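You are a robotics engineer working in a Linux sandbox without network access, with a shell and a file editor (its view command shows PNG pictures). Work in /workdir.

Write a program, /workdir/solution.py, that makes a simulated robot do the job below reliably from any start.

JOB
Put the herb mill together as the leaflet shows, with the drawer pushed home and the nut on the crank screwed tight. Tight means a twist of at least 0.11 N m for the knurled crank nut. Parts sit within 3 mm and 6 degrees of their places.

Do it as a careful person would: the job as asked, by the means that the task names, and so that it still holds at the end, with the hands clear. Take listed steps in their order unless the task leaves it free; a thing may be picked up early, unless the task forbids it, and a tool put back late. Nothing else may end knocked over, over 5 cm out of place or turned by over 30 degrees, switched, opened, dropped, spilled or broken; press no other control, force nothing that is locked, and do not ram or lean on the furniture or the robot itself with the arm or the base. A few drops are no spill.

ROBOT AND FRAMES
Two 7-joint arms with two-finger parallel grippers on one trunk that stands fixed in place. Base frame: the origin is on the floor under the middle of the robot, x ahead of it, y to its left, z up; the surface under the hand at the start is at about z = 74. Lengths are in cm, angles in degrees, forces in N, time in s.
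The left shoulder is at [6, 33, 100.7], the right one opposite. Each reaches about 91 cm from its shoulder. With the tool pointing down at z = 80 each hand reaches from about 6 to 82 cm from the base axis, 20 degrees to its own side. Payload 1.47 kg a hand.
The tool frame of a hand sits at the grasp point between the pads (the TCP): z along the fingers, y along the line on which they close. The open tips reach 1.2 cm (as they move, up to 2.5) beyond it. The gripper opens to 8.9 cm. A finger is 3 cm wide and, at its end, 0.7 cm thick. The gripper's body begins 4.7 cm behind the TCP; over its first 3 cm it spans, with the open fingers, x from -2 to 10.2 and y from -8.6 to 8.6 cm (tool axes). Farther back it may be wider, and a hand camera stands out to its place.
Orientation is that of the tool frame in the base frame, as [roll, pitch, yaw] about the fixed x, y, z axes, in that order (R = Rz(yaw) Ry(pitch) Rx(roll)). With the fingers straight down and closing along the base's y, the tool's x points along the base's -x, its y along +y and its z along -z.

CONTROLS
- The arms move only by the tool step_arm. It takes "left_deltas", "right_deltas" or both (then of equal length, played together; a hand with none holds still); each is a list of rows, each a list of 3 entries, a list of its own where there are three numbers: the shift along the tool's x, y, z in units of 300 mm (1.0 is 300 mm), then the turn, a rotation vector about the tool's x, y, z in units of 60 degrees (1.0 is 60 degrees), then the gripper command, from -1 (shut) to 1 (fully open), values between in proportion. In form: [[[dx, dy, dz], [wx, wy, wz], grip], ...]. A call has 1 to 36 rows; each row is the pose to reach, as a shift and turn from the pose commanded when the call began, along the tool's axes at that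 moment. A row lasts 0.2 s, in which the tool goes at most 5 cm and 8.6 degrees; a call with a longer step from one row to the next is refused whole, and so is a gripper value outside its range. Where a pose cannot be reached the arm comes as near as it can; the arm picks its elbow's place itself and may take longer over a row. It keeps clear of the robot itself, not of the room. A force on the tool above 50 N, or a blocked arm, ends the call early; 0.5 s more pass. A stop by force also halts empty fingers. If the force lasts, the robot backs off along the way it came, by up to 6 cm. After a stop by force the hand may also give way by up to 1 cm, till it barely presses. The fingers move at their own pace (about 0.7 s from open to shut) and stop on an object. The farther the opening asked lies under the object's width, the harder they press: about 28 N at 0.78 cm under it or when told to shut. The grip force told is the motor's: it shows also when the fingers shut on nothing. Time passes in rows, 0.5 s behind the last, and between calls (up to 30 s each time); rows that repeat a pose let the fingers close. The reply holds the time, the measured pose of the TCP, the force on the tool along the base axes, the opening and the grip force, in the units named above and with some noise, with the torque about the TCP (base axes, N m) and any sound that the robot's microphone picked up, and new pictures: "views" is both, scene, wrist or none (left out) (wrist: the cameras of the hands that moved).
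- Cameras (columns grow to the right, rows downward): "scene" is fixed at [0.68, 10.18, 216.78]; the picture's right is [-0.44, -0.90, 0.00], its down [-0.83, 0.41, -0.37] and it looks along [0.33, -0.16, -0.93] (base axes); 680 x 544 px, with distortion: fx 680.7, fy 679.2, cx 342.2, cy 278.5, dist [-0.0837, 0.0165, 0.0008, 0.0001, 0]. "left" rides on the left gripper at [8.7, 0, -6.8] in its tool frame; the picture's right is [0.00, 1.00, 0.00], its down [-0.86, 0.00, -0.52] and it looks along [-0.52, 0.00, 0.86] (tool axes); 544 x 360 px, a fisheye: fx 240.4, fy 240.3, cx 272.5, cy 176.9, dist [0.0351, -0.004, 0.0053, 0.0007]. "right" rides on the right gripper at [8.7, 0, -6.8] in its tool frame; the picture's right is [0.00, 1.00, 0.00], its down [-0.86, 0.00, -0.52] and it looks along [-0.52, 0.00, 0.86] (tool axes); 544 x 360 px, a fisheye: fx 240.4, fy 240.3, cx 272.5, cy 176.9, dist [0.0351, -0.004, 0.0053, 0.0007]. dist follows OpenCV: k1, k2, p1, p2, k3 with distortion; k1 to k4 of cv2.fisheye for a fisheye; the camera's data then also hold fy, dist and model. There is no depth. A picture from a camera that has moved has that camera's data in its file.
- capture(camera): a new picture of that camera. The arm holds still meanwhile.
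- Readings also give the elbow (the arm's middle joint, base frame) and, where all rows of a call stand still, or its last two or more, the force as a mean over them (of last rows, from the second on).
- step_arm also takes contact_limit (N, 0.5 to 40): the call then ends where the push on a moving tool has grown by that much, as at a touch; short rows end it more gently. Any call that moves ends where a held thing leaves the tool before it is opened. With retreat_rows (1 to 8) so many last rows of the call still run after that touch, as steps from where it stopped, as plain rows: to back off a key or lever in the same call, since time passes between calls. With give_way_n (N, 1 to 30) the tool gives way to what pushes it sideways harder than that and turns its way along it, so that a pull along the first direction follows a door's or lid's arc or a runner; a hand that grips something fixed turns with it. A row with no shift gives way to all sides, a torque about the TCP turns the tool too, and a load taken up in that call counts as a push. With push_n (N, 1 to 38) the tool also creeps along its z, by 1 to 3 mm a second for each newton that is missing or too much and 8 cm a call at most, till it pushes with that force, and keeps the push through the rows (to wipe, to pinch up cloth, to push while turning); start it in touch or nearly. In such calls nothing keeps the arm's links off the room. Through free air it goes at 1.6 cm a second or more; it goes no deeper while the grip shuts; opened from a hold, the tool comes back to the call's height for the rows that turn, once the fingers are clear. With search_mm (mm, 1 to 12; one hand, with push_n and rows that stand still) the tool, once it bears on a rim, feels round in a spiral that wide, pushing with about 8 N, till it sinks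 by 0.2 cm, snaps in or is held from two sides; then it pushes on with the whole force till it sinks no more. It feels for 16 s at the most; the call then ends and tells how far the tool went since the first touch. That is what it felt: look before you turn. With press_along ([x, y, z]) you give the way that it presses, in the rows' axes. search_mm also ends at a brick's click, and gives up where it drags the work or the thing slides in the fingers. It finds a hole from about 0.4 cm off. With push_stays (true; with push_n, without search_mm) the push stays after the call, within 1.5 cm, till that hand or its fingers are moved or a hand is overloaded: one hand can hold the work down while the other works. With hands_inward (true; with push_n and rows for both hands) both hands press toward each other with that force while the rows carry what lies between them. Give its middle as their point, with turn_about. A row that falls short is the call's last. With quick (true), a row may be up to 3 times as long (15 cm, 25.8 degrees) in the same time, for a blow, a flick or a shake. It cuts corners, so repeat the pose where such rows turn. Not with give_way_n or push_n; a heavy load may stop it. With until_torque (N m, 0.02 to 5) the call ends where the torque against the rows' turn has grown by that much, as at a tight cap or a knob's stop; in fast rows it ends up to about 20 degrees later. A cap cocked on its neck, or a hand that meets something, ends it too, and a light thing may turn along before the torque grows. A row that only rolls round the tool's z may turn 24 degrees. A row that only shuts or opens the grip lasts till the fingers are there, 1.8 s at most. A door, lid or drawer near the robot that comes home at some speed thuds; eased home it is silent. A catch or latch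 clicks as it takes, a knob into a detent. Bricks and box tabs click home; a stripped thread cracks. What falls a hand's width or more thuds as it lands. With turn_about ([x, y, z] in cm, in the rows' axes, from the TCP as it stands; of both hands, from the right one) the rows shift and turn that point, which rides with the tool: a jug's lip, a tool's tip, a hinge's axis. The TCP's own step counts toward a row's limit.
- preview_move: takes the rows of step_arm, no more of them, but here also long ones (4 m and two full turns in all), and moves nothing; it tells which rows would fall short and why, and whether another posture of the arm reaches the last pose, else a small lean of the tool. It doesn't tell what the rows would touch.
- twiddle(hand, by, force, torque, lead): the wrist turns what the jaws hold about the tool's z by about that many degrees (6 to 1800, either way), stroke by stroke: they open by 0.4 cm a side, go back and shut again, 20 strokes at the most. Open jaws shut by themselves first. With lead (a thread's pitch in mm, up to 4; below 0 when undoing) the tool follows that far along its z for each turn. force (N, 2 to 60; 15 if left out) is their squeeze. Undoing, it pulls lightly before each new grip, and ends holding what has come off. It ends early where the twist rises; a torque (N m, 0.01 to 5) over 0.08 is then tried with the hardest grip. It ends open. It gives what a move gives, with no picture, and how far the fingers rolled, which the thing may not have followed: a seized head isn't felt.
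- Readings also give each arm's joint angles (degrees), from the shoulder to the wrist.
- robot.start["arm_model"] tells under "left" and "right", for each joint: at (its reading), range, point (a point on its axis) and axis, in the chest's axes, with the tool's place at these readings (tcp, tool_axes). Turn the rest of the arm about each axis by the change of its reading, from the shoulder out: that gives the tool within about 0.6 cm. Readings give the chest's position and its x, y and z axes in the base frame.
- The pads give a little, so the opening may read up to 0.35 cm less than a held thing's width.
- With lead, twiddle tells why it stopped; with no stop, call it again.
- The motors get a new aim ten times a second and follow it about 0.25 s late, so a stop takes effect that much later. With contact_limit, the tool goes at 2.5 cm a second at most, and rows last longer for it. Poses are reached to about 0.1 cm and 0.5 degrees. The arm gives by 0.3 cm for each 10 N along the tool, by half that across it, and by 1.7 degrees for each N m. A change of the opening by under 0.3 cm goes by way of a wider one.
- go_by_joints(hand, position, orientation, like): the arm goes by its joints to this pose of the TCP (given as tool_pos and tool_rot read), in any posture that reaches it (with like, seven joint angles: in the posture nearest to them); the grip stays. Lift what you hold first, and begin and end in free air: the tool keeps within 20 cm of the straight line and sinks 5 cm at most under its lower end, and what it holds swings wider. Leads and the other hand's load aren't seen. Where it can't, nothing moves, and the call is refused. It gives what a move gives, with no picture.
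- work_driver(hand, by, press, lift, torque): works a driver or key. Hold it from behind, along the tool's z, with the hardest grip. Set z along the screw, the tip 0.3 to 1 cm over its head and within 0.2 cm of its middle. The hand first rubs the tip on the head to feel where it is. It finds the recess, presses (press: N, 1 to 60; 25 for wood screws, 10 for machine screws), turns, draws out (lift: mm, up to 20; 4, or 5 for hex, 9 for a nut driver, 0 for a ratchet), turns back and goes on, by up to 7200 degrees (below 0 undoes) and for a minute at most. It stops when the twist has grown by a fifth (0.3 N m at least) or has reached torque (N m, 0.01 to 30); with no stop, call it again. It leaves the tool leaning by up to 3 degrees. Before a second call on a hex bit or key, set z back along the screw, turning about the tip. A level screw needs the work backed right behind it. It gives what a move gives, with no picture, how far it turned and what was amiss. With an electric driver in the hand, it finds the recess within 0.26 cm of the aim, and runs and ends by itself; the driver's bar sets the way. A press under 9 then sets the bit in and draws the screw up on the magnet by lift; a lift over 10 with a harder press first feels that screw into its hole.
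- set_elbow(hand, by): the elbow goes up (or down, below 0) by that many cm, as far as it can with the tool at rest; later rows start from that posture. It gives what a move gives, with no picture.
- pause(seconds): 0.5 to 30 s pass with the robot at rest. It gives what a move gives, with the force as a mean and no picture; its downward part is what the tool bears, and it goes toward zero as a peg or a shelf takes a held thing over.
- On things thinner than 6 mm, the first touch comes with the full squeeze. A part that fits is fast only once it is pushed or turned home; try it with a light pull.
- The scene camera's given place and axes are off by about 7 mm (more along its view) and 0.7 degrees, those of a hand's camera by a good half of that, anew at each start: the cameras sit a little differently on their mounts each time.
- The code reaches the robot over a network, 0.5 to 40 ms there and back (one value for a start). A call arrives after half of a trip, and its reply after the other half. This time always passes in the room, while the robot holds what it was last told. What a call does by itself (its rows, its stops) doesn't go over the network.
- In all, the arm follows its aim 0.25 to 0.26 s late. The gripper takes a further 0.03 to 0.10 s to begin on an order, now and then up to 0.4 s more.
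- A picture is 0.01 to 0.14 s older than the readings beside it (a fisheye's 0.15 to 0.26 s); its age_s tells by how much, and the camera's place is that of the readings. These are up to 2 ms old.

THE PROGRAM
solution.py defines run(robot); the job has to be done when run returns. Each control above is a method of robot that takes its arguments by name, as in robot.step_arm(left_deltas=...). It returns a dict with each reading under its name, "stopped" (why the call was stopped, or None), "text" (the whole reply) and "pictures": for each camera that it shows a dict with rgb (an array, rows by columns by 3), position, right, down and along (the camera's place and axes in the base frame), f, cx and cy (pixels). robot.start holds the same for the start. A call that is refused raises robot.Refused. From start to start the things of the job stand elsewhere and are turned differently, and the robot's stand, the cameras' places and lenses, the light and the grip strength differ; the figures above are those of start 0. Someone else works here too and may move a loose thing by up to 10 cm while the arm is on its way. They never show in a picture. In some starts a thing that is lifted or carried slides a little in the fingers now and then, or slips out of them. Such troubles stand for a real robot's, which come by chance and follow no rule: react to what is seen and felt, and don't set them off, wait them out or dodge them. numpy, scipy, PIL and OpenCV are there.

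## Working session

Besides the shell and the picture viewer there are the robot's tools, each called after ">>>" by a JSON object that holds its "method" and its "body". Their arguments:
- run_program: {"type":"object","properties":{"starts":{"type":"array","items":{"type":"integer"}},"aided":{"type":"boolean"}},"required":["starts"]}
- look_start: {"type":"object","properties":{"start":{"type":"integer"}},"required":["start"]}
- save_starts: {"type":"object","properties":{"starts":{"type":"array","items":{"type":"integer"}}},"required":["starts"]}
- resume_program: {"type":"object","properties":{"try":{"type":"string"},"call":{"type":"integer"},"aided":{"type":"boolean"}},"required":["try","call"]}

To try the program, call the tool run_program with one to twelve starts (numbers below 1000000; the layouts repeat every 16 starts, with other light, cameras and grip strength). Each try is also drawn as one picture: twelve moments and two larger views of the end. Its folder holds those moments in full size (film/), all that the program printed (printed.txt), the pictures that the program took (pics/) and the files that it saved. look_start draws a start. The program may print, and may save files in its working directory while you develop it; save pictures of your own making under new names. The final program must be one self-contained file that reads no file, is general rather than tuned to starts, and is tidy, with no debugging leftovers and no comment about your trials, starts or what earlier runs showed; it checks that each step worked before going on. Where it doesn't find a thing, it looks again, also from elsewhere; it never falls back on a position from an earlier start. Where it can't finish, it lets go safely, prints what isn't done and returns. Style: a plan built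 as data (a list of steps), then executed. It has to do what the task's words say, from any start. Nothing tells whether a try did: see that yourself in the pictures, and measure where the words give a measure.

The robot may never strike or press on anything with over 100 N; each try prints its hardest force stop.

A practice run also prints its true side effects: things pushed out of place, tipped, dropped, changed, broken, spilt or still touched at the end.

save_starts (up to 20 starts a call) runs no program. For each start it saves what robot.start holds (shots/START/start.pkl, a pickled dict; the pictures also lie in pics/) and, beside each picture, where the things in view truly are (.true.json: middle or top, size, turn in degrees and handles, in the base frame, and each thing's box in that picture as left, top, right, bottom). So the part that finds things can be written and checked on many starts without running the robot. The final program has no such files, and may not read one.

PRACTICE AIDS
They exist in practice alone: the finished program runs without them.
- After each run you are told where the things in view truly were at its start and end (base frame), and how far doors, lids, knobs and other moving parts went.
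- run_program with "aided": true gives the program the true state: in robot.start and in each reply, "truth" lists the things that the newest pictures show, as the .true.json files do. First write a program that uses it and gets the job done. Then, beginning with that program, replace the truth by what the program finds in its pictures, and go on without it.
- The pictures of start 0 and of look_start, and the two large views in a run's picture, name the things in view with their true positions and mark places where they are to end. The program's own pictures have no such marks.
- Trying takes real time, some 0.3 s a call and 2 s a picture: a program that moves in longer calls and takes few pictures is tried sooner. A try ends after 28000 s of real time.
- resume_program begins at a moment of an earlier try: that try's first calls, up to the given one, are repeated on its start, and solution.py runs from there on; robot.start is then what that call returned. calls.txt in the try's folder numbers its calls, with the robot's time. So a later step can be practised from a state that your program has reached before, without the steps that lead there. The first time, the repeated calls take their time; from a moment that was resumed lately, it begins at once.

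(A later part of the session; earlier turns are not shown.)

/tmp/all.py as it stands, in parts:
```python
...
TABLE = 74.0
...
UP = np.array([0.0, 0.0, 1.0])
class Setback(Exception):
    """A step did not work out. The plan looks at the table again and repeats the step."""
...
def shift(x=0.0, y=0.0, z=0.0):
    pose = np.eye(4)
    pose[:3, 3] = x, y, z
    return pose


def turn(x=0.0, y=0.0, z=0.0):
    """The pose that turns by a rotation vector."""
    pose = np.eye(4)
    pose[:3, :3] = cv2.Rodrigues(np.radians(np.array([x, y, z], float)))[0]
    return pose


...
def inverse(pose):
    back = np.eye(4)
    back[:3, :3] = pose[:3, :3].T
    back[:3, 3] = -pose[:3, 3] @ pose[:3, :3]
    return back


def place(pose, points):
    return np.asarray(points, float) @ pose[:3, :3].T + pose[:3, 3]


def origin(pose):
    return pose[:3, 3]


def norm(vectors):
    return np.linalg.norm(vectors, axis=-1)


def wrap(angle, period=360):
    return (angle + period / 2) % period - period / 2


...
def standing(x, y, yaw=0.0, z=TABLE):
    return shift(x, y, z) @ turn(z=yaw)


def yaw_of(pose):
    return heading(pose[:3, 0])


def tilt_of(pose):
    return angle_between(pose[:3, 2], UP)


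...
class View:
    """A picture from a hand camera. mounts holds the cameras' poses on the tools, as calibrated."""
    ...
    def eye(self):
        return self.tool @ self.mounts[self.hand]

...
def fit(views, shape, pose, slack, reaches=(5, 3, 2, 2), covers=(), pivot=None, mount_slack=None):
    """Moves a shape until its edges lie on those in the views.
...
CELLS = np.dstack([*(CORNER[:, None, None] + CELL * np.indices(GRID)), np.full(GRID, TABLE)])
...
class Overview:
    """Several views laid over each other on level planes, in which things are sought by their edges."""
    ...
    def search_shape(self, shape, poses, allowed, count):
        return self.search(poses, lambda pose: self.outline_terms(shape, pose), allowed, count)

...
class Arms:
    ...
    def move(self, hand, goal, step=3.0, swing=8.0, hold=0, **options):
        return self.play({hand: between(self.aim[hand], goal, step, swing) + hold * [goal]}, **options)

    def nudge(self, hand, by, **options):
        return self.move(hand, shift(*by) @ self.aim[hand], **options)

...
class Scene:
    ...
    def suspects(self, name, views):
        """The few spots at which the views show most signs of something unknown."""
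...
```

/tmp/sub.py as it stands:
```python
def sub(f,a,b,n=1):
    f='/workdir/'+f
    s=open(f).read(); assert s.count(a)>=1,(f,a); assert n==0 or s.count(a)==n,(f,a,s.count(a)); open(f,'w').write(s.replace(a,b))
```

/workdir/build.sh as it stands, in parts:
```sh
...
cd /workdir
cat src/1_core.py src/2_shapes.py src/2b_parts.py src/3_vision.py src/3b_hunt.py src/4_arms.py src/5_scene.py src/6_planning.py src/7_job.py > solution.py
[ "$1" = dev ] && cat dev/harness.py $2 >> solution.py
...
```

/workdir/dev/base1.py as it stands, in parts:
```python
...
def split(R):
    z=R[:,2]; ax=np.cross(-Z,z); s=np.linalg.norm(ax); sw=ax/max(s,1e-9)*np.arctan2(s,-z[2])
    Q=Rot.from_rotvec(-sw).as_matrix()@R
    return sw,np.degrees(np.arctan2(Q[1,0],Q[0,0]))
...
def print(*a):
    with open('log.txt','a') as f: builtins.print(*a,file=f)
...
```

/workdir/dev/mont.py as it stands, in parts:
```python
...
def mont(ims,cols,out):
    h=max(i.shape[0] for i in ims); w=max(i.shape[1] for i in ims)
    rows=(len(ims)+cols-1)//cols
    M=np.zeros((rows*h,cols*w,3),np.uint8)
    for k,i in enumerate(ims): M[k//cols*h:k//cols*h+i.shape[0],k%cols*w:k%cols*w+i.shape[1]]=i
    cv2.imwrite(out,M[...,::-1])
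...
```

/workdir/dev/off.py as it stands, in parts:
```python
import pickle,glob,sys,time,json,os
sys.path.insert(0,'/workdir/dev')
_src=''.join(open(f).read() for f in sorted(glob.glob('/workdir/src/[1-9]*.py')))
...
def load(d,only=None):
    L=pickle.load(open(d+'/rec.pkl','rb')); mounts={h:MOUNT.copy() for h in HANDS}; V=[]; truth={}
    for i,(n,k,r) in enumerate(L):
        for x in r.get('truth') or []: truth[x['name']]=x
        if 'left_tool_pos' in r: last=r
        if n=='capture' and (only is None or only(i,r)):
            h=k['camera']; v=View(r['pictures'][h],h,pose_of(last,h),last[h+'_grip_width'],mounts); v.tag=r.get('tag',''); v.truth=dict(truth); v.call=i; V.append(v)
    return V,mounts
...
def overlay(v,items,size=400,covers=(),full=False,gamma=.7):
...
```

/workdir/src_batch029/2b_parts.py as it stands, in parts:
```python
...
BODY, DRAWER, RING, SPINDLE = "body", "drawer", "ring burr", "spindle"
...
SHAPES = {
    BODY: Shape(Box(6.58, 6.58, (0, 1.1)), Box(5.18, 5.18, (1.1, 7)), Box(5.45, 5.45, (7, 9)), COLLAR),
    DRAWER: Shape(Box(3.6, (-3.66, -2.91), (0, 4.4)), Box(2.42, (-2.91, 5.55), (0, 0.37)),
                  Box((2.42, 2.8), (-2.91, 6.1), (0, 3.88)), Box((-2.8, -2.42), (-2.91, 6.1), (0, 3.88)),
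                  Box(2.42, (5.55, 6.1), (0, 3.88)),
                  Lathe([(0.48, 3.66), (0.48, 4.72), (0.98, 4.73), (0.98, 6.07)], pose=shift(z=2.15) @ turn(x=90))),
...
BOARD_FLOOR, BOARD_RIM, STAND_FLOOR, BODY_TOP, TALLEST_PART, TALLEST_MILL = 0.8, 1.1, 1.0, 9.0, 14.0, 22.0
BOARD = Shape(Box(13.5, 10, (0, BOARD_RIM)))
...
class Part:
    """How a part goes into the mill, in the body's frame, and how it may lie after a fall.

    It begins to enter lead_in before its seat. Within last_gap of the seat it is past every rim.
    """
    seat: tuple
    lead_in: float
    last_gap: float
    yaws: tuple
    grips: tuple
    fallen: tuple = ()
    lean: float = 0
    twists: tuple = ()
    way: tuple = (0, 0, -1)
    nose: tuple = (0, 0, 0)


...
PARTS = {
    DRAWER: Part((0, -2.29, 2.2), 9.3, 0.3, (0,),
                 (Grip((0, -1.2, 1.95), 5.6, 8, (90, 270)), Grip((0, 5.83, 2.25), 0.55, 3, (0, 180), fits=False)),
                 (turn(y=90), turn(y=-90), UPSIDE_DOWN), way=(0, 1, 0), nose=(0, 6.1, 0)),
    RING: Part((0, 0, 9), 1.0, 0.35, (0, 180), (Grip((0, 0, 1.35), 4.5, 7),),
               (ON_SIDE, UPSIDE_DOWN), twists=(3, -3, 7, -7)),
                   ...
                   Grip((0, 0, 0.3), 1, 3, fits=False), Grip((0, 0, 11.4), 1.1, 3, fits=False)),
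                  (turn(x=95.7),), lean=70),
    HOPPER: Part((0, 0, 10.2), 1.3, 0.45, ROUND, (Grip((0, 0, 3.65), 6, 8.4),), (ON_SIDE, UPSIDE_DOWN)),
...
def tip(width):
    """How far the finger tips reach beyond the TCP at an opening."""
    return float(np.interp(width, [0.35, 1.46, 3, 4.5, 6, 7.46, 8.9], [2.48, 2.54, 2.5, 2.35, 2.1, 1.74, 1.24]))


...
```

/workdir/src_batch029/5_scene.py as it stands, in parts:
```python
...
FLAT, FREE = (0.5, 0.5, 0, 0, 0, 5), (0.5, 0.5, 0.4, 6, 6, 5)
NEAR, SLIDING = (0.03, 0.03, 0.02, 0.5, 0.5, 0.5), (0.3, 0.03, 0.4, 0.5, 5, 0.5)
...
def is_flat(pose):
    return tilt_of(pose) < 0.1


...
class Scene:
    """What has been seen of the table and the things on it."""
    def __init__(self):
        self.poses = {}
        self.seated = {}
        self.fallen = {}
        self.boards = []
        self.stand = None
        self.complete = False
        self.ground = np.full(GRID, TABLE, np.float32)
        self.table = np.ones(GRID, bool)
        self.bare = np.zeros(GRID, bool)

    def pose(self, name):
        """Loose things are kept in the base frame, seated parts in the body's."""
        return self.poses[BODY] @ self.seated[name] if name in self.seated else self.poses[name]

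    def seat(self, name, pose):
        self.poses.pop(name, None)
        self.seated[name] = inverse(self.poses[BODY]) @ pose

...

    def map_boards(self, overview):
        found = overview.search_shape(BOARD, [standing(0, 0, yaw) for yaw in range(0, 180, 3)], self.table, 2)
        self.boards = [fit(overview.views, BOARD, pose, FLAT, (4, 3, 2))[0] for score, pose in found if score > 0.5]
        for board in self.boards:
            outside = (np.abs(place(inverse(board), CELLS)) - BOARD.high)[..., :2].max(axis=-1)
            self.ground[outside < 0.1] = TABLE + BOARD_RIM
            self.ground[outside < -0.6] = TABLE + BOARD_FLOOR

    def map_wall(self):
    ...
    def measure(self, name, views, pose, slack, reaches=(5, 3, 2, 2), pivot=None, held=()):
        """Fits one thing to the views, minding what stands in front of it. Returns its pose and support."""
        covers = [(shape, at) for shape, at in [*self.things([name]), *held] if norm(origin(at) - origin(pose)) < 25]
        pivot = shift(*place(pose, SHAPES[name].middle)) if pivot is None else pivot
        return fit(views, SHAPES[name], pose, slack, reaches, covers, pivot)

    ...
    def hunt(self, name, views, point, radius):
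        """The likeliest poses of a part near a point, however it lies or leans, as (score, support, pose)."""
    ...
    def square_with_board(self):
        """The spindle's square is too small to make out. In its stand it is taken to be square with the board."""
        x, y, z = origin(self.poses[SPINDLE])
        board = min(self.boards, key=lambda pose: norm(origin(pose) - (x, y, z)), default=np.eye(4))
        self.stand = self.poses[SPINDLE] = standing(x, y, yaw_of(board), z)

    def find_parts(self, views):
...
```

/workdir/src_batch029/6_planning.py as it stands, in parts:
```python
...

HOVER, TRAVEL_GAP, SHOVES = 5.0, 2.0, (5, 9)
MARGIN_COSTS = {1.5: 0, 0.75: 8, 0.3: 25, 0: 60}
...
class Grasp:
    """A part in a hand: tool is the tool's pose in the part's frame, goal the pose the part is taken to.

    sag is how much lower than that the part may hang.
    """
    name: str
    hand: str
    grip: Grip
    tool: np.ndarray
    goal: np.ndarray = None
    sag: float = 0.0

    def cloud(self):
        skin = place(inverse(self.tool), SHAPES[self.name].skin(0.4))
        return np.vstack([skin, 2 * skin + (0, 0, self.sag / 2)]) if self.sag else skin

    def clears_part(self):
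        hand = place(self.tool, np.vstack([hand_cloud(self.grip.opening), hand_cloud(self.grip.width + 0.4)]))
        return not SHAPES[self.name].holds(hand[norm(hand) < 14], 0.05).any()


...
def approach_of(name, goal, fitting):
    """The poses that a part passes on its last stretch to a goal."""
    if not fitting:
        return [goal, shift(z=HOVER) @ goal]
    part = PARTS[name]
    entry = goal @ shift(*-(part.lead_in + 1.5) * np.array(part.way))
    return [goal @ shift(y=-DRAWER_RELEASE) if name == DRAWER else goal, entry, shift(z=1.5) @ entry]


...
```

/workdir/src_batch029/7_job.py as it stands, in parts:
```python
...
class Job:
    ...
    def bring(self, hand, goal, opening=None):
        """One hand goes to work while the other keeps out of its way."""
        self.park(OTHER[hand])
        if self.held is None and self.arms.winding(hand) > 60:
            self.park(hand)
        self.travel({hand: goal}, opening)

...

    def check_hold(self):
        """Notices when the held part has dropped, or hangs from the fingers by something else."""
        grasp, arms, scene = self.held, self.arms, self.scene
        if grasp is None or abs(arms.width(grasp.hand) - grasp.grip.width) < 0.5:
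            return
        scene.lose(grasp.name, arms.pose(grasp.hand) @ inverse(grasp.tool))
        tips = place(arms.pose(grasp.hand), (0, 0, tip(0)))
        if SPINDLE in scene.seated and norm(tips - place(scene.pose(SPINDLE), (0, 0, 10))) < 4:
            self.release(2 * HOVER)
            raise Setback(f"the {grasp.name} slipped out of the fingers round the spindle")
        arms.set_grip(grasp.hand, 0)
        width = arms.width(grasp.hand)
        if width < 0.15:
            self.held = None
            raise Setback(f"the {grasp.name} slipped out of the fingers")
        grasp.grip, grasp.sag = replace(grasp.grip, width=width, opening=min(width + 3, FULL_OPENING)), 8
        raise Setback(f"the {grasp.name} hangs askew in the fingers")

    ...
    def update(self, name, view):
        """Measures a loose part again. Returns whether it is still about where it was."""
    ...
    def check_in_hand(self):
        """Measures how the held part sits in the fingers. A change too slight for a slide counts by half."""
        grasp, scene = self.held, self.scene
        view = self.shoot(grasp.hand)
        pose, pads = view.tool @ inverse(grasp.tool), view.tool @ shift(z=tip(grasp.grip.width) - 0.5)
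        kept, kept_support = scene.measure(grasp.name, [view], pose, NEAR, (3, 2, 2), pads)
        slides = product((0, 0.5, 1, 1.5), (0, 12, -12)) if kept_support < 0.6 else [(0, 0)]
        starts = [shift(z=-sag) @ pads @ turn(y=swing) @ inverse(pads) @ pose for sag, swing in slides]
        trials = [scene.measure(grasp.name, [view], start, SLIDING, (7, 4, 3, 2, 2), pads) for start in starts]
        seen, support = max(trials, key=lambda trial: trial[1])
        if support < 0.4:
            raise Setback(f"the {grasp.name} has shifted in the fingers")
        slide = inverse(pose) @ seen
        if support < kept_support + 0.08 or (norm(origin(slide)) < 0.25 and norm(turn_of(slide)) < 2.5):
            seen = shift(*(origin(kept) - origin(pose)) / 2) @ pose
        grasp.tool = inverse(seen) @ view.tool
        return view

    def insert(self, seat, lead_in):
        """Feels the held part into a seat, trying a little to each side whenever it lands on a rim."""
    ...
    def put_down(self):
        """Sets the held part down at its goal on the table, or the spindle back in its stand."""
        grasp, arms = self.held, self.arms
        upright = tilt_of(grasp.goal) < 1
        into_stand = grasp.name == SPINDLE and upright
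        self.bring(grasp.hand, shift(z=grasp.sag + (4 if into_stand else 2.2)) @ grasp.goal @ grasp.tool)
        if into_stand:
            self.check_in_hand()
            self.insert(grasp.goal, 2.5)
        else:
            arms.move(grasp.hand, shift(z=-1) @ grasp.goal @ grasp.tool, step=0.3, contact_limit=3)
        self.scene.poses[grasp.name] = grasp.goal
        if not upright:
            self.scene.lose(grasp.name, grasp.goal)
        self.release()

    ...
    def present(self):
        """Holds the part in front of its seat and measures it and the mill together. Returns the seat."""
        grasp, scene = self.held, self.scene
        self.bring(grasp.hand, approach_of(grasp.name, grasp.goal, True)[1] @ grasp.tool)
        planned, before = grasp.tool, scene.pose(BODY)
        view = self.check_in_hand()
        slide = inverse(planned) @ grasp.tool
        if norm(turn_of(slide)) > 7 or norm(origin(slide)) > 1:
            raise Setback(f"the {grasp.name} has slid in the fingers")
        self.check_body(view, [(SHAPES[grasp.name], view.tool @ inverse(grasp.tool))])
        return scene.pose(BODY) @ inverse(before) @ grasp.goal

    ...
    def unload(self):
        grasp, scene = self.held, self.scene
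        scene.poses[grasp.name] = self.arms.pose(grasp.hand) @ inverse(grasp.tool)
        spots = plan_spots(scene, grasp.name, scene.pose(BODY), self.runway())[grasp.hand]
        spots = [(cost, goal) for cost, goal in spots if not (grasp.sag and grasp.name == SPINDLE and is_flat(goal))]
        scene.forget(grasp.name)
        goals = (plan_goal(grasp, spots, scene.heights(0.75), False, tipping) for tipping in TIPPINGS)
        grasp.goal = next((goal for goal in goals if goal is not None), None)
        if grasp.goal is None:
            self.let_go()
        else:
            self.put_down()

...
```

```bash
cd /workdir && cat > /tmp/ed.py <<'E'
import sys; sys.path.insert(0,'/workdir/dev')
from sub import sub
# parts
sub('src/2b_parts.py','''    It begins to enter lead_in before its seat. Within last_gap of the seat it is past every rim.
''','''    It begins to enter lead_in before its seat. Within last_gap of the seat it is past every rim.
    A long part can slide through the fingers by slide more than a short one before it drops.
''')
sub('src/2b_parts.py','''    lean: float = 0
    twists''','''    lean: float = 0
    slide: float = 0
    twists''')
sub('src/2b_parts.py','(turn(x=95.7),), lean=70),','(turn(x=95.7),), lean=70, slide=2),')
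# planning
sub('src/6_planning.py','''    sag is how much lower than that the part may hang.
''','''    sag is how much lower than that the part may hang; setbacks counts what has gone wrong since it was taken.
''')
sub('src/6_planning.py','''    sag: float = 0.0

    def cloud(self):
        skin = place(inverse(self.tool), SHAPES[self.name].skin(0.4))
        return np.vstack([skin, 2 * skin + (0, 0, self.sag / 2)]) if self.sag else skin
''','''    sag: float = 0.0
    setbacks: int = 0

    def cloud(self):
        """Points in the tool frame wherever the part is or may come to hang."""
        skin = place(inverse(self.tool), SHAPES[self.name].skin(0.4))
        lower = 2 * skin + (0, 0, self.sag / 2) if self.sag else skin - PARTS[self.name].slide * self.tool[2, :3]
        return np.vstack([skin, lower])
''')
# scene
sub('src/5_scene.py','''        self.stand = None
        self.complete''','''        self.stand = self.stand_board = None
        self.complete''')
sub('src/5_scene.py','''    def map_boards(self, overview):
        found = overview.search_shape(BOARD, [standing(0, 0, yaw) for yaw in range(0, 180, 3)], self.table, 2)
        self.boards = [fit(overview.views, BOARD, pose, FLAT, (4, 3, 2))[0] for score, pose in found if score > 0.5]
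        for board in self.boards:
            outside = (np.abs(place(inverse(board), CELLS)) - BOARD.high)[..., :2].max(axis=-1)
            self.ground[outside < 0.1] = TABLE + BOARD_RIM
            self.ground[outside < -0.6] = TABLE + BOARD_FLOOR
''','''    def search_boards(self, overview, least_score):
        found = overview.search_shape(BOARD, [standing(0, 0, yaw) for yaw in range(0, 180, 3)], self.table, 2)
        return [fit(overview.views, BOARD, pose, FLAT, (4, 3, 2))[0] for score, pose in found if score > least_score]

    def map_boards(self, overview):
        self.boards = self.search_boards(overview, 0.5)
        self.follow_stand(self.boards)
        for board in self.boards:
            outside = (np.abs(place(inverse(board), CELLS)) - BOARD.high)[..., :2].max(axis=-1)
            self.ground[outside < 0.1] = TABLE + BOARD_RIM
            self.ground[outside < -0.6] = TABLE + BOARD_FLOOR

    def follow_stand(self, boards):
        """The spindle's stand goes where its board goes. Returns whether it has moved."""
        before = self.stand_board
        near = [] if before is None else [board for board in boards if norm(origin(board) - origin(before)) < 22]
        for board in near[:1]:
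            board = board @ turn(z=180 * round(wrap(yaw_of(before) - yaw_of(board)) / 180))
            stand = board @ inverse(before) @ self.stand
            if norm(origin(stand) - origin(self.stand)) > 0.5:
                self.stand, self.stand_board = stand, board
                return True
        return False
''')
sub('src/5_scene.py','''        board = min(self.boards, key=lambda pose: norm(origin(pose) - (x, y, z)), default=np.eye(4))
        self.stand = self.poses[SPINDLE] = standing(x, y, yaw_of(board), z)
''','''        self.stand_board = min(self.boards, key=lambda pose: norm(origin(pose) - (x, y, z)), default=np.eye(4))
        self.stand = self.poses[SPINDLE] = standing(x, y, yaw_of(self.stand_board), z)
''')
# job
sub('src/7_job.py','''    def check_hold(self):''','''    def carry(self, goal):
        """Takes the held part to a pose. It may have slid down in the fingers, so the last stretch goes by touch."""
        hand, tool = self.held.hand, goal @ self.held.tool
        self.bring(hand, shift(z=LAST_STRETCH) @ tool)
        if self.arms.move(hand, tool, step=0.5, hold=1, contact_limit=4):
            self.arms.nudge(hand, 0.5 * UP, hold=1)
        self.check_hold()

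    def check_hold(self):''')
sub('src/7_job.py','''        slides = product((0, 0.5, 1, 1.5), (0, 12, -12)) if kept_support < 0.6 else [(0, 0)]
''','''        sags = np.arange(0, 1.6 + PARTS[grasp.name].slide, 0.5)
        slides = product(sags, (0, 12, -12)) if kept_support < 0.6 else [(0, 0)]
''')
sub('src/7_job.py','''        self.bring(grasp.hand, shift(z=grasp.sag + (4 if into_stand else 2.2)) @ grasp.goal @ grasp.tool)
        if into_stand:
            self.check_in_hand()
''','''        self.carry(shift(z=grasp.sag + (4 if into_stand else 1.5)) @ grasp.goal)
        if into_stand:
            if self.scene.follow_stand(self.scene.search_boards(Overview([self.check_in_hand()]), 0.3)):
                raise Setback("the stand is no longer where it was")
''')
sub('src/7_job.py','''        self.bring(grasp.hand, approach_of(grasp.name, grasp.goal, True)[1] @ grasp.tool)
''','''        self.carry(approach_of(grasp.name, grasp.goal, True)[1])
''')
sub('src/7_job.py','''        spots = [(cost, goal) for cost, goal in spots if not (grasp.sag and grasp.name == SPINDLE and is_flat(goal))]
''','''        grasp.setbacks += 1
        if grasp.name == SPINDLE and (grasp.sag or grasp.setbacks > 3):
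            spots = [(cost, goal) for cost, goal in spots if not is_flat(goal)]
''')
sub('src/6_planning.py','HOVER, TRAVEL_GAP, SHOVES = 5.0, 2.0, (5, 9)','HOVER, TRAVEL_GAP, LAST_STRETCH, SHOVES = 5.0, 2.0, 1.5, (5, 9)')
sub('src/6_planning.py','entry, shift(z=1.5) @ entry]','entry, shift(z=LAST_STRETCH) @ entry]')
E
python /tmp/ed.py && cat > dev/t36.py <<'E'
from off import *
D,mounts=pickle.load(open('/workdir/runs/030_start197/scene67.pkl','rb'))
V,_=load('/workdir/runs/030_start197',lambda i,r:i==59)
def cam(p):
    c=np.eye(4); c[:3,:3]=np.array([p['right'],p['down'],p['along']]).T; c[:3,3]=p['position']; return c
given=inverse(V[0].tool)@cam(V[0].lens)
def view(n,w):
    p=json.load(open(f'/workdir/runs/029_start197/pics/{n:03d}_left.json')); p['rgb']=cv2.imread(f'/workdir/runs/029_start197/pics/{n:03d}_left.png')[...,::-1].copy()
    return View(p,'left',cam(p)@inverse(given),w,mounts)
def scene():
    S=Scene(); S.__dict__.update(D); S.poses=dict(S.poses); S.square_with_board(); S.poses.pop(SPINDLE); S.poses.pop(RING,None); return S
S=scene(); print(origin(S.stand),origin(S.stand_board),yaw_of(S.stand_board))
for n,w in ((213,8.9),(215,3.6),(225,.8),(227,.8)):
    v=view(n,w); t=time.time(); o=Overview([v])
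    f=o.search_shape(BOARD,[standing(0,0,y) for y in range(0,180,3)],S.table,2)
    print(n,origin(v.tool),[(round(float(s),2),origin(p)) for s,p in f],round(time.time()-t,1))
    S=scene(); b=S.search_boards(o,.3); print('   ',[(origin(p),yaw_of(p)) for p in b],S.follow_stand(b),origin(S.stand))
S=scene(); g=PARTS[SPINDLE].grips[0]; v0=view(215,3.6); tool=inverse(S.stand)@shift(z=-5)@v0.tool; print('grasp',origin(tool),tilt_of(tool))
ims=[]
for n in (225,227):
    v=view(n,.85); pose=v.tool@inverse(tool); pads=v.tool@shift(z=tip(1.2)-.5)
    print(n,'kept',S.measure(SPINDLE,[v],pose,NEAR,(3,2,2),pads)[1]); R=[]
    for sag in np.arange(0,3.6,.5):
        T=[S.measure(SPINDLE,[v],shift(z=-sag)@pads@turn(y=sw)@inverse(pads)@pose,SLIDING,(7,4,3,2,2),pads) for sw in (0,12,-12)]; R+=T
        print('  ',sag,[(round(s,2),round(p[2,3]-pose[2,3],2),round(tilt_of(p),1)) for p,s in T])
    ims.append(overlay(v,[(SHAPES[SPINDLE],max(R,key=lambda r:r[1])[0])],500))
mont(ims,2,'/tmp/a.png')
# the lying spindle, with the stale stand and with the stand moved
vs=[view(n,8.9) for n in (291,294,296)]
for follow in (0,1):
    S=scene(); tour=[view(n,8.9) for n in (276,280,283,286)]
    S.ground=np.where(S.ground<76,74,S.ground).astype(np.float32); keep=S.stand,S.stand_board
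    S.map_boards(Overview(tour))
    if not follow: S.stand,S.stand_board=keep
    print('follow',follow,origin(S.stand),[(round(a,2),round(b,2),place(p,SHAPES[SPINDLE].middle),round(tilt_of(p))) for a,b,p in S.hunt(SPINDLE,vs,np.array([75,35,76.]),10)[:3]])
E
cd dev && python t36.py
```

```text
[73.23 35.36 75.  ] [69.22 43.56 74.  ] 86.690495246285
213 [69.71 35.55 96.58] [(0.57, array([69.25, 43.5 , 74.  ])), (0.28, array([65.5 , 40.25, 74.  ]))] 0.4
    [(array([69.19, 43.55, 74.  ]), np.float64(86.70748909227034))] False [73.23 35.36 75.  ]
215 [73.23 35.64 91.2 ] [(0.48, array([69.25, 43.5 , 74.  ])), (0.28, array([69.5, 47.5, 74. ]))] 0.4
    [(array([69.16, 43.6 , 74.  ]), np.float64(86.80412092423371))] False [73.23 35.36 75.  ]
225 [52.94 10.62 97.41] [(0.31, array([65. , 32.5, 74. ])), (0.24, array([66.25, 27.75, 74.  ]))] 0.4
    [(array([64.93, 32.56, 74.  ]), np.float64(61.25309039297149))] True [65.02 23.43 75.  ]
227 [73.22 35.38 89.91] [(0.37, array([65. , 32.5, 74. ])), (0.26, array([63.5 , 37.25, 74.  ]))] 0.4
    [(array([64.84, 32.52, 74.  ]), np.float64(61.134148045685265))] True [64.91 23.39 75.  ]
grasp [ 0.28  0.01 11.2 ] 179.3732692835524
225 kept 0.1677918603438435
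   0.0 [(np.float64(0.2), np.float64(-0.34), np.float64(3.8)), (np.float64(0.26), np.float64(0.35), np.float64(13.7)), (np.float64(0.15), np.float64(0.07), np.float64(11.2))]
   0.5 [(np.float64(0.2), np.float64(-1.01), np.float64(3.3)), (np.float64(0.24), np.float64(-0.21), np.float64(11.4)), (np.float64(0.22), np.float64(-0.88), np.float64(7.0))]
   1.0 [(np.float64(0.23), np.float64(-1.28), np.float64(1.0)), (np.float64(0.2), np.float64(-1.08), np.float64(12.9)), (np.float64(0.25), np.float64(-1.18), np.float64(7.6))]
   1.5 [(np.float64(0.18), np.float64(-1.32), np.float64(1.8)), (np.float64(0.24), np.float64(-1.44), np.float64(11.7)), (np.float64(0.29), np.float64(-1.86), np.float64(8.5))]
   2.0 [(np.float64(0.27), np.float64(-1.71), np.float64(1.0)), (np.float64(0.24), np.float64(-1.63), np.float64(10.9)), (np.float64(0.29), np.float64(-2.3), np.float64(9.9))]
   2.5 [(np.float64(0.29), np.float64(-2.36), np.float64(1.1)), (np.float64(0.18), np.float64(-2.34), np.float64(13.4)), (np.float64(0.26), np.float64(-2.73), np.float64(11.3))]
   3.0 [(np.float64(0.31), np.float64(-3.33), np.float64(2.8)), (np.float64(0.28), np.float64(-2.87), np.float64(17.9)), (np.float64(0.29), np.float64(-3.31), np.float64(8.4))]
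   3.5 [(np.float64(0.32), np.float64(-3.55), np.float64(2.8)), (np.float64(0.19), np.float64(-3.19), np.float64(16.4)), (np.float64(0.3), np.float64(-3.53), np.float64(11.4))]
227 kept 0.2809954424129337
   0.0 [(np.float64(0.41), np.float64(-0.03), np.float64(2.1)), (np.float64(0.44), np.float64(0.1), np.float64(14.6)), (np.float64(0.4), np.float64(0.15), np.float64(9.5))]
   0.5 [(np.float64(0.42), np.float64(-0.88), np.float64(3.8)), (np.float64(0.45), np.float64(-0.12), np.float64(16.2)), (np.float64(0.44), np.float64(-0.12), np.float64(11.2))]
   1.0 [(np.float64(0.45), np.float64(-1.12), np.float64(2.8)), (np.float64(0.48), np.float64(-0.97), np.float64(10.3)), (np.float64(0.44), np.float64(-0.2), np.float64(11.1))]
   1.5 [(np.float64(0.53), np.float64(-1.68), np.float64(6.3)), (np.float64(0.51), np.float64(-1.41), np.float64(8.2)), (np.float64(0.43), np.float64(-0.83), np.float64(12.2))]
   2.0 [(np.float64(0.52), np.float64(-2.15), np.float64(2.7)), (np.float64(0.49), np.float64(-1.71), np.float64(7.8)), (np.float64(0.4), np.float64(-1.28), np.float64(13.3))]
   2.5 [(np.float64(0.47), np.float64(-2.77), np.float64(1.5)), (np.float64(0.43), np.float64(-2.54), np.float64(5.7)), (np.float64(0.3), np.float64(-2.15), np.float64(13.6))]
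   3.0 [(np.float64(0.45), np.float64(-3.0), np.float64(1.1)), (np.float64(0.3), np.float64(-2.84), np.float64(17.5)), (np.float64(0.33), np.float64(-2.77), np.float64(11.3))]
   3.5 [(np.float64(0.42), np.float64(-3.63), np.float64(3.0)), (np.float64(0.28), np.float64(-3.14), np.float64(14.8)), (np.float64(0.53), np.float64(-3.49), np.float64(6.9))]
follow 0 [73.23 35.36 75.  ] [(np.float64(0.2), np.float64(0.34), array([78.91, 34.59, 76.63]), 110), (np.float64(0.18), np.float64(0.32), array([79.83, 34.51, 76.57]), 111), (np.float64(0.17), np.float64(0.27), array([78.54, 34.54, 77.51]), 120)]
follow 1 [64.95 23.38 75.  ] [(np.float64(0.27), np.float64(0.49), array([79.78, 34.52, 75.69]), 102), (np.float64(0.24), np.float64(0.43), array([79.42, 34.55, 75.85]), 106), (np.float64(0.21), np.float64(0.32), array([78.07, 34.67, 77.29]), 119)]
```

View /tmp/a.png

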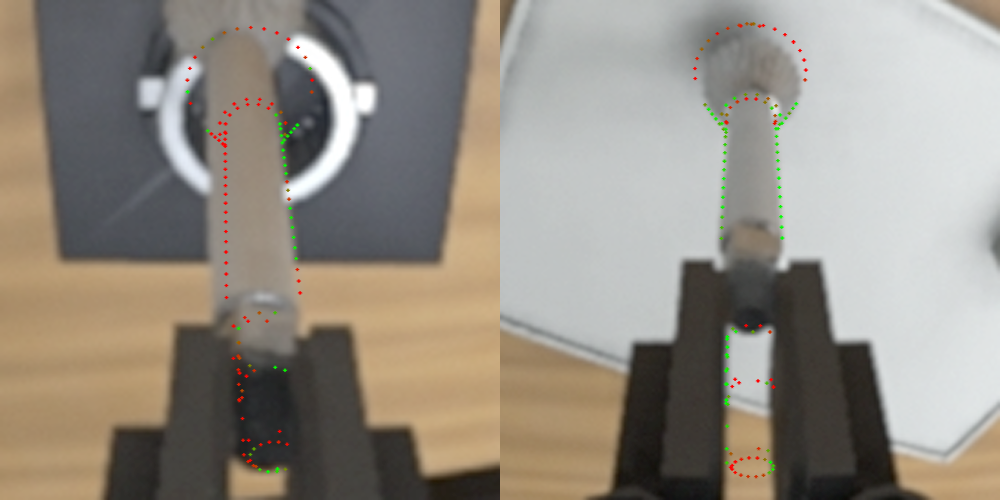

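```bash
cd /workdir && grep -h "PICK spindle True" runs/*/log.txt | grep -o " w [0-9.]*" | sort | uniq -c | tr '\n' ' '; echo; cat > dev/t37.py <<'E'
exec(open('t36.py').read().split("S=scene(); print")[0])
S=scene(); tour=[view(n,8.9) for n in (276,280,283,286)]
S.ground=np.where(S.ground<76,74,S.ground).astype(np.float32); S.map_boards(Overview(tour))
print('suspects',np.array(S.suspects(SPINDLE,tour)))
ns=sorted(int(os.path.basename(f).split('_')[0]) for f in glob.glob('/workdir/runs/029_start197/pics/*_left.json'))
good=[]
for n in ns:
    if n<290: continue
    p=json.load(open(f'/workdir/runs/029_start197/pics/{n:03d}_left.json')); o,a=np.array(p['position']),np.array(p['along']); hit=o+a*(76.5-o[2])/a[2]
    if norm(hit[:2]-(79.7,34.6))<3: good.append(n)
print(len(good),good[:40])
for k in range(0,min(len(good),60)-2,6):
    vs=[view(n,8.9) for n in good[k:k+3]]
    h=S.hunt(SPINDLE,vs,np.array([79.5,34.5,76.]),5)
    print(good[k:k+3],[(round(float(a),2),round(float(b),2),place(p,SHAPES[SPINDLE].middle),round(tilt_of(p))) for a,b,p in h[:2]])
    if k==0: mont([overlay(v,[(SHAPES[SPINDLE],h[0][2])],450) for v in vs],3,'/tmp/a.png')
E
cd dev && python t37.py
```

```text
      1  w 1.14       1  w 1.16       3  w 1.17       5  w 1.18      11  w 1.19      26  w 1.2      16  w 1.21      10  w 1.22       4  w 1.23       1  w 1.24 
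suspects [[81.5  34.75 75.5 ]
 [74.75 35.25 76.3 ]
 [53.   10.75 84.4 ]]
237 [318, 320, 322, 324, 326, 328, 331, 333, 335, 337, 339, 341, 344, 346, 348, 394, 396, 398, 400, 402, 404, 406, 408, 410, 413, 415, 417, 419, 421, 423, 466, 468, 470, 472, 475, 477, 479, 481, 483, 485]
[318, 320, 322] [(0.26, 0.53, array([79.75, 34.62, 75.76]), 100), (0.23, 0.35, array([79.35, 35.7 , 77.25]), 116)]
[331, 333, 335] [(0.2, 0.4, array([79.8 , 34.82, 76.31]), 105), (0.18, 0.39, array([79.74, 34.72, 75.58]), 97)]
[344, 346, 348] [(0.27, 0.52, array([79.74, 34.62, 75.6 ]), 102), (0.25, 0.48, array([79.89, 34.77, 76.1 ]), 108)]
[400, 402, 404] [(0.28, 0.6, array([79.73, 34.56, 75.56]), 101), (0.28, 0.6, array([79.72, 34.56, 75.59]), 101)]
[413, 415, 417] [(0.24, 0.49, array([79.74, 34.66, 75.85]), 100), (0.24, 0.36, array([80.01, 35.03, 76.22]), 107)]
[466, 468, 470] [(0.19, 0.42, array([79.77, 34.24, 76.08]), 106), (0.16, 0.39, array([79.8 , 34.83, 75.49]), 101)]
[479, 481, 483] [(0.22, 0.45, array([79.77, 34.78, 75.47]), 100), (0.19, 0.34, array([80.1 , 34.13, 76.72]), 112)]
[491, 493, 496] [(0.26, 0.52, array([79.84, 34.62, 75.67]), 101), (0.19, 0.4, array([79.94, 34.79, 76.8 ]), 110)]
[548, 550, 552] [(0.25, 0.51, array([79.77, 34.63, 75.65]), 102), (0.19, 0.4, array([80.01, 34.79, 76.79]), 112)]
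[560, 562, 564] [(0.26, 0.47, array([79.81, 34.63, 75.6 ]), 101), (0.19, 0.41, array([79.83, 34.62, 76.16]), 107)]
```

View /tmp/a.png

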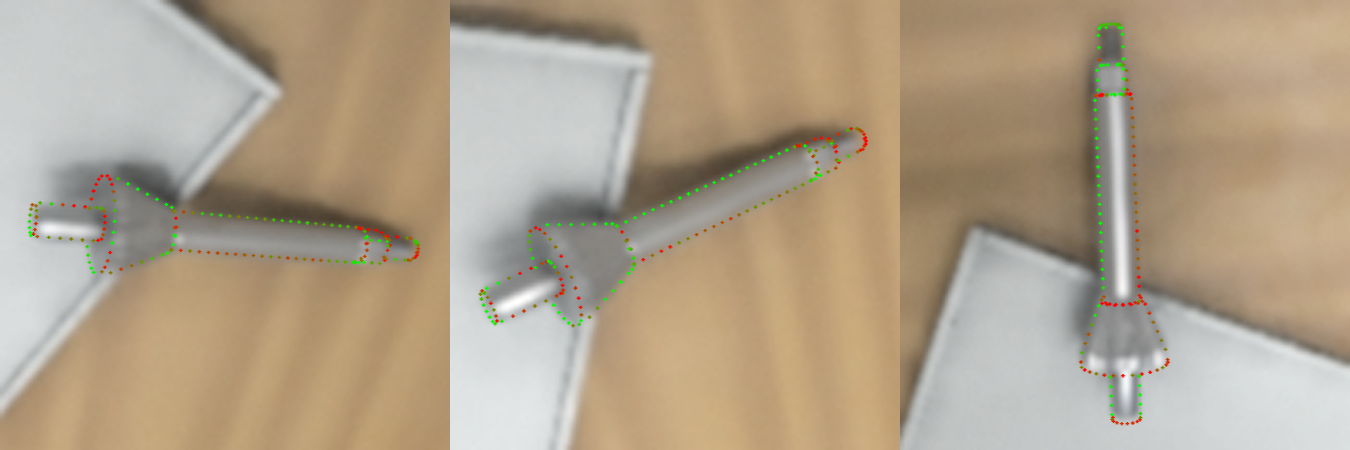

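```bash
cd /workdir && grep -H "HUNT.*spindle" runs/02*/log.txt runs/019*/log.txt 2>/dev/null | sed 's/runs\///; s/\/log.txt//; s/  */ /g' | cut -c1-150 | tail -90; grep -h "measure update spindle" runs/02*/log.txt | grep -v "tilt 0.0 " | awk '{for(i=1;i<=NF;i++) if($i=="spindle") printf "%s ", $(i+1)}'
```

```text
019_start0:[1985 #682] HUNT 6v r5 score 0.21 spindle 0.22 [102.72 57.09 77.16] tilt 65 [[66.5, 13.8, 81.4], 0]
019_start0:[1985 #682] HUNT 6v r5 score 0.20 spindle 0.19 [102.92 54.61 76.61] tilt 70 [[66.5, 13.8, 81.4], 0]
019_start0:[1999 #688] HUNT 6v r5 score 0.27 spindle 0.16 [102.63 54.16 77.24] tilt 70 [[66.5, 13.8, 81.4], 0]
019_start0:[1999 #688] HUNT 6v r5 score 0.25 spindle 0.17 [102.85 52.44 76.86] tilt 73 [[66.5, 13.8, 81.4], 0]
019_start0:[2022 #694] HUNT 3v r10 score 0.03 spindle 0.23 [66.49 15.25 81.64] tilt 14 err [-0.07 3.03 0.36 25.44] truetilt 0
019_start0:[2022 #694] HUNT 3v r10 score 0.01 spindle 0.22 [68.21 13.75 81.67] tilt 15 err [ 3.42 -0.06 0.42 6.04] truetilt 0
019_start0:[2044 #702] HUNT 6v r10 score 0.00 spindle 0.12 [52.73 3.43 89.77] tilt 156 [[66.5, 13.8, 81.4], 0]
019_start0:[2044 #702] HUNT 6v r10 score -0.01 spindle 0.15 [52.72 3.81 90.07] tilt 38 [[66.5, 13.8, 81.4], 0]
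019_start0:[2069 #710] HUNT 6v r10 score -0.01 spindle 0.11 [66.34 16.68 81.67] tilt 178 [[66.5, 13.8, 81.4], 0]
019_start0:[2069 #710] HUNT 6v r10 score -0.01 spindle 0.20 [51.86 3.57 88.42] tilt 143 [[66.5, 13.8, 81.4], 0]
019_start0:[2092 #716] HUNT 3v r10 score 0.18 spindle 0.16 [100.16 27.11 79.17] tilt 142 [[66.5, 13.8, 81.4], 0]
019_start0:[2092 #716] HUNT 3v r10 score 0.13 spindle 0.14 [102.14 32.83 76.71] tilt 80 [[66.5, 13.8, 81.4], 0]
019_start0:[2108 #722] HUNT 6v r5 score 0.13 spindle 0.22 [103.82 20.06 74.44] tilt 84 [[66.5, 13.8, 81.4], 0]
019_start0:[2108 #722] HUNT 6v r5 score 0.10 spindle 0.20 [103.82 25.81 74.57] tilt 95 [[66.5, 13.8, 81.4], 0]
019_start0:[2125 #728] HUNT 6v r5 score 0.18 spindle 0.24 [103.33 21.04 75.83] tilt 105 [[66.5, 13.8, 81.4], 0]
019_start0:[2125 #728] HUNT 6v r5 score 0.17 spindle 0.22 [103.49 19.71 75.32] tilt 103 [[66.5, 13.8, 81.4], 0]
019_start0:[2187 #748] HUNT 3v r10 score 0.00 spindle 0.00 [ 83.77 -17.44 99.37] tilt 91 [[66.5, 13.8, 81.4], 0]
019_start0:[2187 #748] HUNT 3v r10 score 0.00 spindle 0.00 [ 84.13 -16.74 99.14] tilt 101 [[66.5, 13.8, 81.4], 0]
019_start0:[2203 #754] HUNT 6v r10 score 0.00 spindle 0.00 [ 85.19 -19.91 99.21] tilt 72 [[66.5, 13.8, 81.4], 0]
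019_start0:[2203 #754] HUNT 6v r10 score 0.00 spindle 0.00 [ 83.35 -17.08 100.53] tilt 69 [[66.5, 13.8, 81.4], 0]
019_start0:[2221 #760] HUNT 6v r10 score 0.00 spindle 0.00 [ 87.33 -20.8 103.49] tilt 72 [[66.5, 13.8, 81.4], 0]
019_start0:[2221 #760] HUNT 6v r10 score 0.00 spindle 0.00 [ 85.68 -19.31 103.79] tilt 122 [[66.5, 13.8, 81.4], 0]
019_start0:[2246 #768] HUNT 3v r10 score 0.05 spindle 0.22 [66.57 15.36 81.58] tilt 15 err [ 0.12 3.21 0.32 17.41] truetilt 0
019_start0:[2246 #768] HUNT 3v r10 score -0.00 spindle 0.23 [53.58 6.46 79.42] tilt 40 [[66.5, 13.8, 81.4], 0]
019_start0:[2264 #774] HUNT 6v r5 score 0.05 spindle 0.26 [66.15 12.77 81.54] tilt 10 err [-0.74 -2.05 0.16 -3.14] truetilt 0
019_start0:[2264 #774] HUNT 6v r5 score 0.03 spindle 0.23 [66.85 11.97 81.74] tilt 17 err [ 0.72 -3.67 0.54 -32.71] truetilt 0
019_start0:[2285 #780] HUNT 6v r5 score 0.07 spindle 0.27 [66.77 12.53 81.62] tilt 12 err [ 0.55 -2.56 0.28 -16.24] truetilt 0
019_start0:[2285 #780] HUNT 6v r5 score 0.04 spindle 0.23 [67.66 12.41 81.77] tilt 16 err [ 2.36 -2.74 0.55 17.01] truetilt 0
019_start0:[2308 #786] HUNT 3v r10 score 0.05 spindle 0.42 [66.61 14.14 83.34] tilt 8 err [-0.67 0.67 1.91 22.39] truetilt 0
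019_start0:[2308 #786] HUNT 3v r10 score -0.00 spindle 0.10 [66.33 16.67 81.11] tilt 164 [[66.5, 13.8, 81.4], 0]
019_start0:[2325 #792] HUNT 6v r10 score 0.02 spindle 0.34 [66.49 13.78 83.38] tilt 3 err [ 0.12 0.27 1.9 -18.97] truetilt 0
019_start0:[2325 #792] HUNT 6v r10 score 0.01 spindle 0.25 [67.64 14.71 81.63] tilt 13 err [ 2.32 1.83 0.32 -30.84] truetilt 0
019_start0:[2345 #798] HUNT 6v r10 score 0.09 spindle 0.40 [66.48 13.78 83.25] tilt 2 err [ 0.14 0.17 1.78 -24.73] truetilt 0
019_start0:[2345 #798] HUNT 6v r10 score 0.09 spindle 0.34 [65.21 13.97 81.63] tilt 14 err [-2.78 0.4 0.33 3.43] truetilt 0
019_start0:[2417 #821] HUNT 3v r10 score 0.23 spindle 0.21 [103. 57.14 76.53] tilt 74 [[66.5, 13.8, 81.4], 0]
019_start0:[2417 #821] HUNT 3v r10 score 0.22 spindle 0.22 [102.78 54.72 77. ] tilt 113 [[66.5, 13.8, 81.4], 0]
019_start0:[2428 #827] HUNT 6v r5 score 0.23 spindle 0.18 [103.06 57.35 76.31] tilt 72 [[66.5, 13.8, 81.4], 0]
019_start0:[2428 #827] HUNT 6v r5 score 0.21 spindle 0.18 [103.14 54.8 76.03] tilt 104 [[66.5, 13.8, 81.4], 0]
019_start0:[2443 #833] HUNT 6v r5 score 0.24 spindle 0.18 [102.67 56.88 76.9 ] tilt 68 [[66.5, 13.8, 81.4], 0]
019_start0:[2443 #833] HUNT 6v r5 score 0.23 spindle 0.17 [102.7 52.41 76.85] tilt 71 [[66.5, 13.8, 81.4], 0]
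019_start0:[2466 #839] HUNT 3v r10 score 0.02 spindle 0.22 [67.04 15.32 81.66] tilt 15 err [ 1.08 3.14 0.41 19.24] truetilt 0
019_start0:[2466 #839] HUNT 3v r10 score 0.01 spindle 0.12 [68.41 8.03 79.38] tilt 35 [[66.5, 13.8, 81.4], 0]
019_start0:[2488 #846] HUNT 6v r10 score 0.03 spindle 0.27 [67.73 12.75 81.69] tilt 15 err [ 2.5 -2.08 0.42 0.57] truetilt 0
019_start0:[2488 #846] HUNT 6v r10 score -0.01 spindle 0.12 [53.2 3.81 90.53] tilt 152 [[66.5, 13.8, 81.4], 0]
019_start0:[2515 #854] HUNT 6v r10 score -0.00 spindle 0.26 [51.96 3.12 89.73] tilt 142 [[66.5, 13.8, 81.4], 0]
019_start0:[2515 #854] HUNT 6v r10 score -0.01 spindle 0.12 [66.28 17. 80.96] tilt 178 [[66.5, 13.8, 81.4], 0]
019_start0:[2539 #860] HUNT 3v r10 score 0.16 spindle 0.16 [103.74 32.04 74.62] tilt 96 [[66.5, 13.8, 81.4], 0]
019_start0:[2539 #860] HUNT 3v r10 score 0.15 spindle 0.16 [103.76 27.28 74.67] tilt 96 [[66.5, 13.8, 81.4], 0]
019_start0:[2556 #866] HUNT 6v r5 score 0.11 spindle 0.19 [103.8 26.67 74.96] tilt 101 [[66.5, 13.8, 81.4], 0]
019_start0:[2556 #866] HUNT 6v r5 score 0.10 spindle 0.19 [103.87 33.56 74.3 ] tilt 92 [[66.5, 13.8, 81.4], 0]
019_start0:[2573 #872] HUNT 6v r5 score 0.17 spindle 0.24 [103.43 21.58 75.4 ] tilt 102 [[66.5, 13.8, 81.4], 0]
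019_start0:[2573 #872] HUNT 6v r5 score 0.16 spindle 0.24 [103.49 19.97 75.17] tilt 98 [[66.5, 13.8, 81.4], 0]
019_start12:[ 444 #204] HUNT 3v r10 score 0.22 spindle 0.69 [55.85 10.93 80.52] tilt 0 err [ 0.05 0.02 0.04 -8.62] truetilt 0
019_start12:[ 444 #204] HUNT 3v r10 score 0.07 spindle 0.40 [56.18 11.54 81.02] tilt 12 err [ 1.08 1.77 0.68 -16.8 ] truetilt 0
019_start12:[ 470 #211] HUNT 6v r5 score 0.18 spindle 0.66 [55.86 10.91 80.51] tilt 0 err [ 0.06 -0.01 0.03 15.36] truetilt 0
019_start12:[ 470 #211] HUNT 6v r5 score 0.05 spindle 0.25 [55.98 11.23 81.48] tilt 0 err [ 0.18 0.33 1. -39.91] truetilt 0
019_start12:[ 502 #218] HUNT 3v r10 score 0.27 spindle 0.70 [55.83 10.91 80.49] tilt 0 err [ 0.03 0.02 0.01 12.44] truetilt 0
019_start12:[ 502 #218] HUNT 3v r10 score 0.06 spindle 0.33 [55.63 10.64 81.48] tilt 0 err [ -0.17 -0.26 1. -26.21] truetilt 0
019_start12:[ 591 #252] HUNT 3v r10 score 0.23 spindle 0.69 [52.67 7.76 80.47] tilt 0 err [-0.02 0.08 -0.01 -4.34] truetilt 0
019_start12:[ 591 #252] HUNT 3v r10 score 0.08 spindle 0.40 [52.1 7.09 80.52] tilt 8 err [-1.21 -1.34 0.11 21.5 ] truetilt 0
019_start12:[ 617 #259] HUNT 6v r5 score 0.29 spindle 0.65 [52.66 7.76 80.46] tilt 0 err [-0.04 0.07 -0.02 15.12] truetilt 0
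019_start12:[ 617 #259] HUNT 6v r5 score 0.08 spindle 0.33 [52.36 8.78 80.48] tilt 11 err [-0.65 2.26 0.12 -8.53] truetilt 0
019_start12:[ 648 #266] HUNT 3v r10 score 0.34 spindle 0.67 [52.65 7.77 80.53] tilt 0 err [-0.03 0.1 0.05 23.15] truetilt 0
019_start12:[ 648 #266] HUNT 3v r10 score 0.08 spindle 0.36 [51.95 6.96 80.55] tilt 9 err [-1.43 -1.52 0.15 40.93] truetilt 0
019_start3:[ 429 #182] HUNT 3v r10 score 0.25 spindle 0.69 [66.49 15.89 81.48] tilt 0 err [-0.01 -0.01 -0. 37.31] truetilt 0
019_start3:[ 429 #182] HUNT 3v r10 score 0.11 spindle 0.45 [66.37 15.54 81.48] tilt 0 err [-0.13 -0.36 -0. 1.97] truetilt 0
019_start3:[ 448 #188] HUNT 6v r5 score 0.23 spindle 0.71 [66.47 15.88 81.48] tilt 0 err [ -0.03 -0.02 0. -20.03] truetilt 0
019_start3:[ 448 #188] HUNT 6v r5 score 0.06 spindle 0.44 [66.34 15.58 81.48] tilt 0 err [-0.16 -0.32 -0. 2.79] truetilt 0
019_start3:[ 542 #224] HUNT 3v r10 score 0.22 spindle 0.61 [61.19 17.86 75.78] tilt 97 [[61.2, 17.8, 75.8], 96]
019_start3:[ 542 #224] HUNT 3v r10 score 0.20 spindle 0.53 [61.23 17.91 76.08] tilt 92 [[61.2, 17.8, 75.8], 96]
019_start3:[ 564 #230] HUNT 3v r10 score 0.23 spindle 0.60 [61.21 17.84 75.82] tilt 96 [[61.2, 17.8, 75.8], 96]
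019_start3:[ 564 #230] HUNT 3v r10 score 0.12 spindle 0.31 [61.68 18.79 76.95] tilt 109 [[61.2, 17.8, 75.8], 96]
019_start3:[ 644 #262] HUNT 3v r10 score 0.29 spindle 0.63 [61.07 18.48 75.86] tilt 96 [[61.1, 18.4, 75.8], 96]
019_start3:[ 644 #262] HUNT 3v r10 score 0.15 spindle 0.49 [61.11 18.62 76.5 ] tilt 104 [[61.1, 18.4, 75.8], 96]
019_start3:[ 665 #268] HUNT 3v r10 score 0.21 spindle 0.59 [61.07 18.51 75.89] tilt 96 [[61.1, 18.4, 75.8], 96]
019_start3:[ 665 #268] HUNT 3v r10 score 0.14 spindle 0.30 [61.75 18.76 77.48] tilt 74 [[61.1, 18.4, 75.8], 96]
019_start3:[ 743 #300] HUNT 3v r10 score 0.25 spindle 0.59 [61.19 18.68 75.98] tilt 97 [[61.2, 18.7, 75.8], 96]
019_start3:[ 743 #300] HUNT 3v r10 score 0.17 spindle 0.48 [61.22 18.7 76.6 ] tilt 103 [[61.2, 18.7, 75.8], 96]
019_start3:[ 763 #306] HUNT 3v r10 score 0.24 spindle 0.59 [61.19 18.72 75.87] tilt 96 [[61.2, 18.7, 75.8], 96]
019_start3:[ 763 #306] HUNT 3v r10 score 0.14 spindle 0.35 [61.47 19.41 78.19] tilt 120 [[61.2, 18.7, 75.8], 96]
019_start9:[ 555 #223] HUNT 3v r10 score 0.16 spindle 0.66 [62.44 10.35 80.49] tilt 0 err [-0.06 0.07 0.01 30.71] truetilt 0
019_start9:[ 555 #223] HUNT 3v r10 score 0.03 spindle 0.27 [63.1 11.24 80.3 ] tilt 16 err [ -0.47 -0.45 0.06 -40.89] truetilt 0
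019_start9:[ 584 #230] HUNT 6v r5 score 0.21 spindle 0.64 [62.46 10.37 80.48] tilt 0 err [-0.05 0.09 0. 37.38] truetilt 0
019_start9:[ 584 #230] HUNT 6v r5 score -0.00 spindle 0.24 [61.8 10.06 80.57] tilt 10 err [ 0.37 0.22 0.19 42.03] truetilt 0
019_start9:[ 616 #237] HUNT 3v r10 score 0.20 spindle 0.61 [62.48 10.36 80.54] tilt 0 err [ -0.01 0.09 0.06 -43.56] truetilt 0
019_start9:[ 616 #237] HUNT 3v r10 score 0.03 spindle 0.25 [62.01 9.76 79.84] tilt 159 [[62.5, 10.3, 80.4], 0]
019_start9:[ 700 #271] HUNT 3v r10 score 0.17 spindle 0.64 [62.4 10.41 80.54] tilt 0 err [ 0.01 0.04 0.06 -40.27] truetilt 0
019_start9:[ 700 #271] HUNT 3v r10 score 0.06 spindle 0.38 [62.57 10.85 81.48] tilt 0 err [ 0.17 0.45 1. -35.54] truetilt 0
019_start9:[ 726 #279] HUNT 6v r5 score 0.16 spindle 0.63 [62.39 10.43 80.48] tilt 0 err [-0. 0.02 0. 21.48] truetilt 0
019_start9:[ 726 #279] HUNT 6v r5 score 0.04 spindle 0.39 [63.12 9.97 80.51] tilt 8 err [ 1.46 -0.9 0.09 20.25] truetilt 0
0.69 0.69 0.63 0.56 
```

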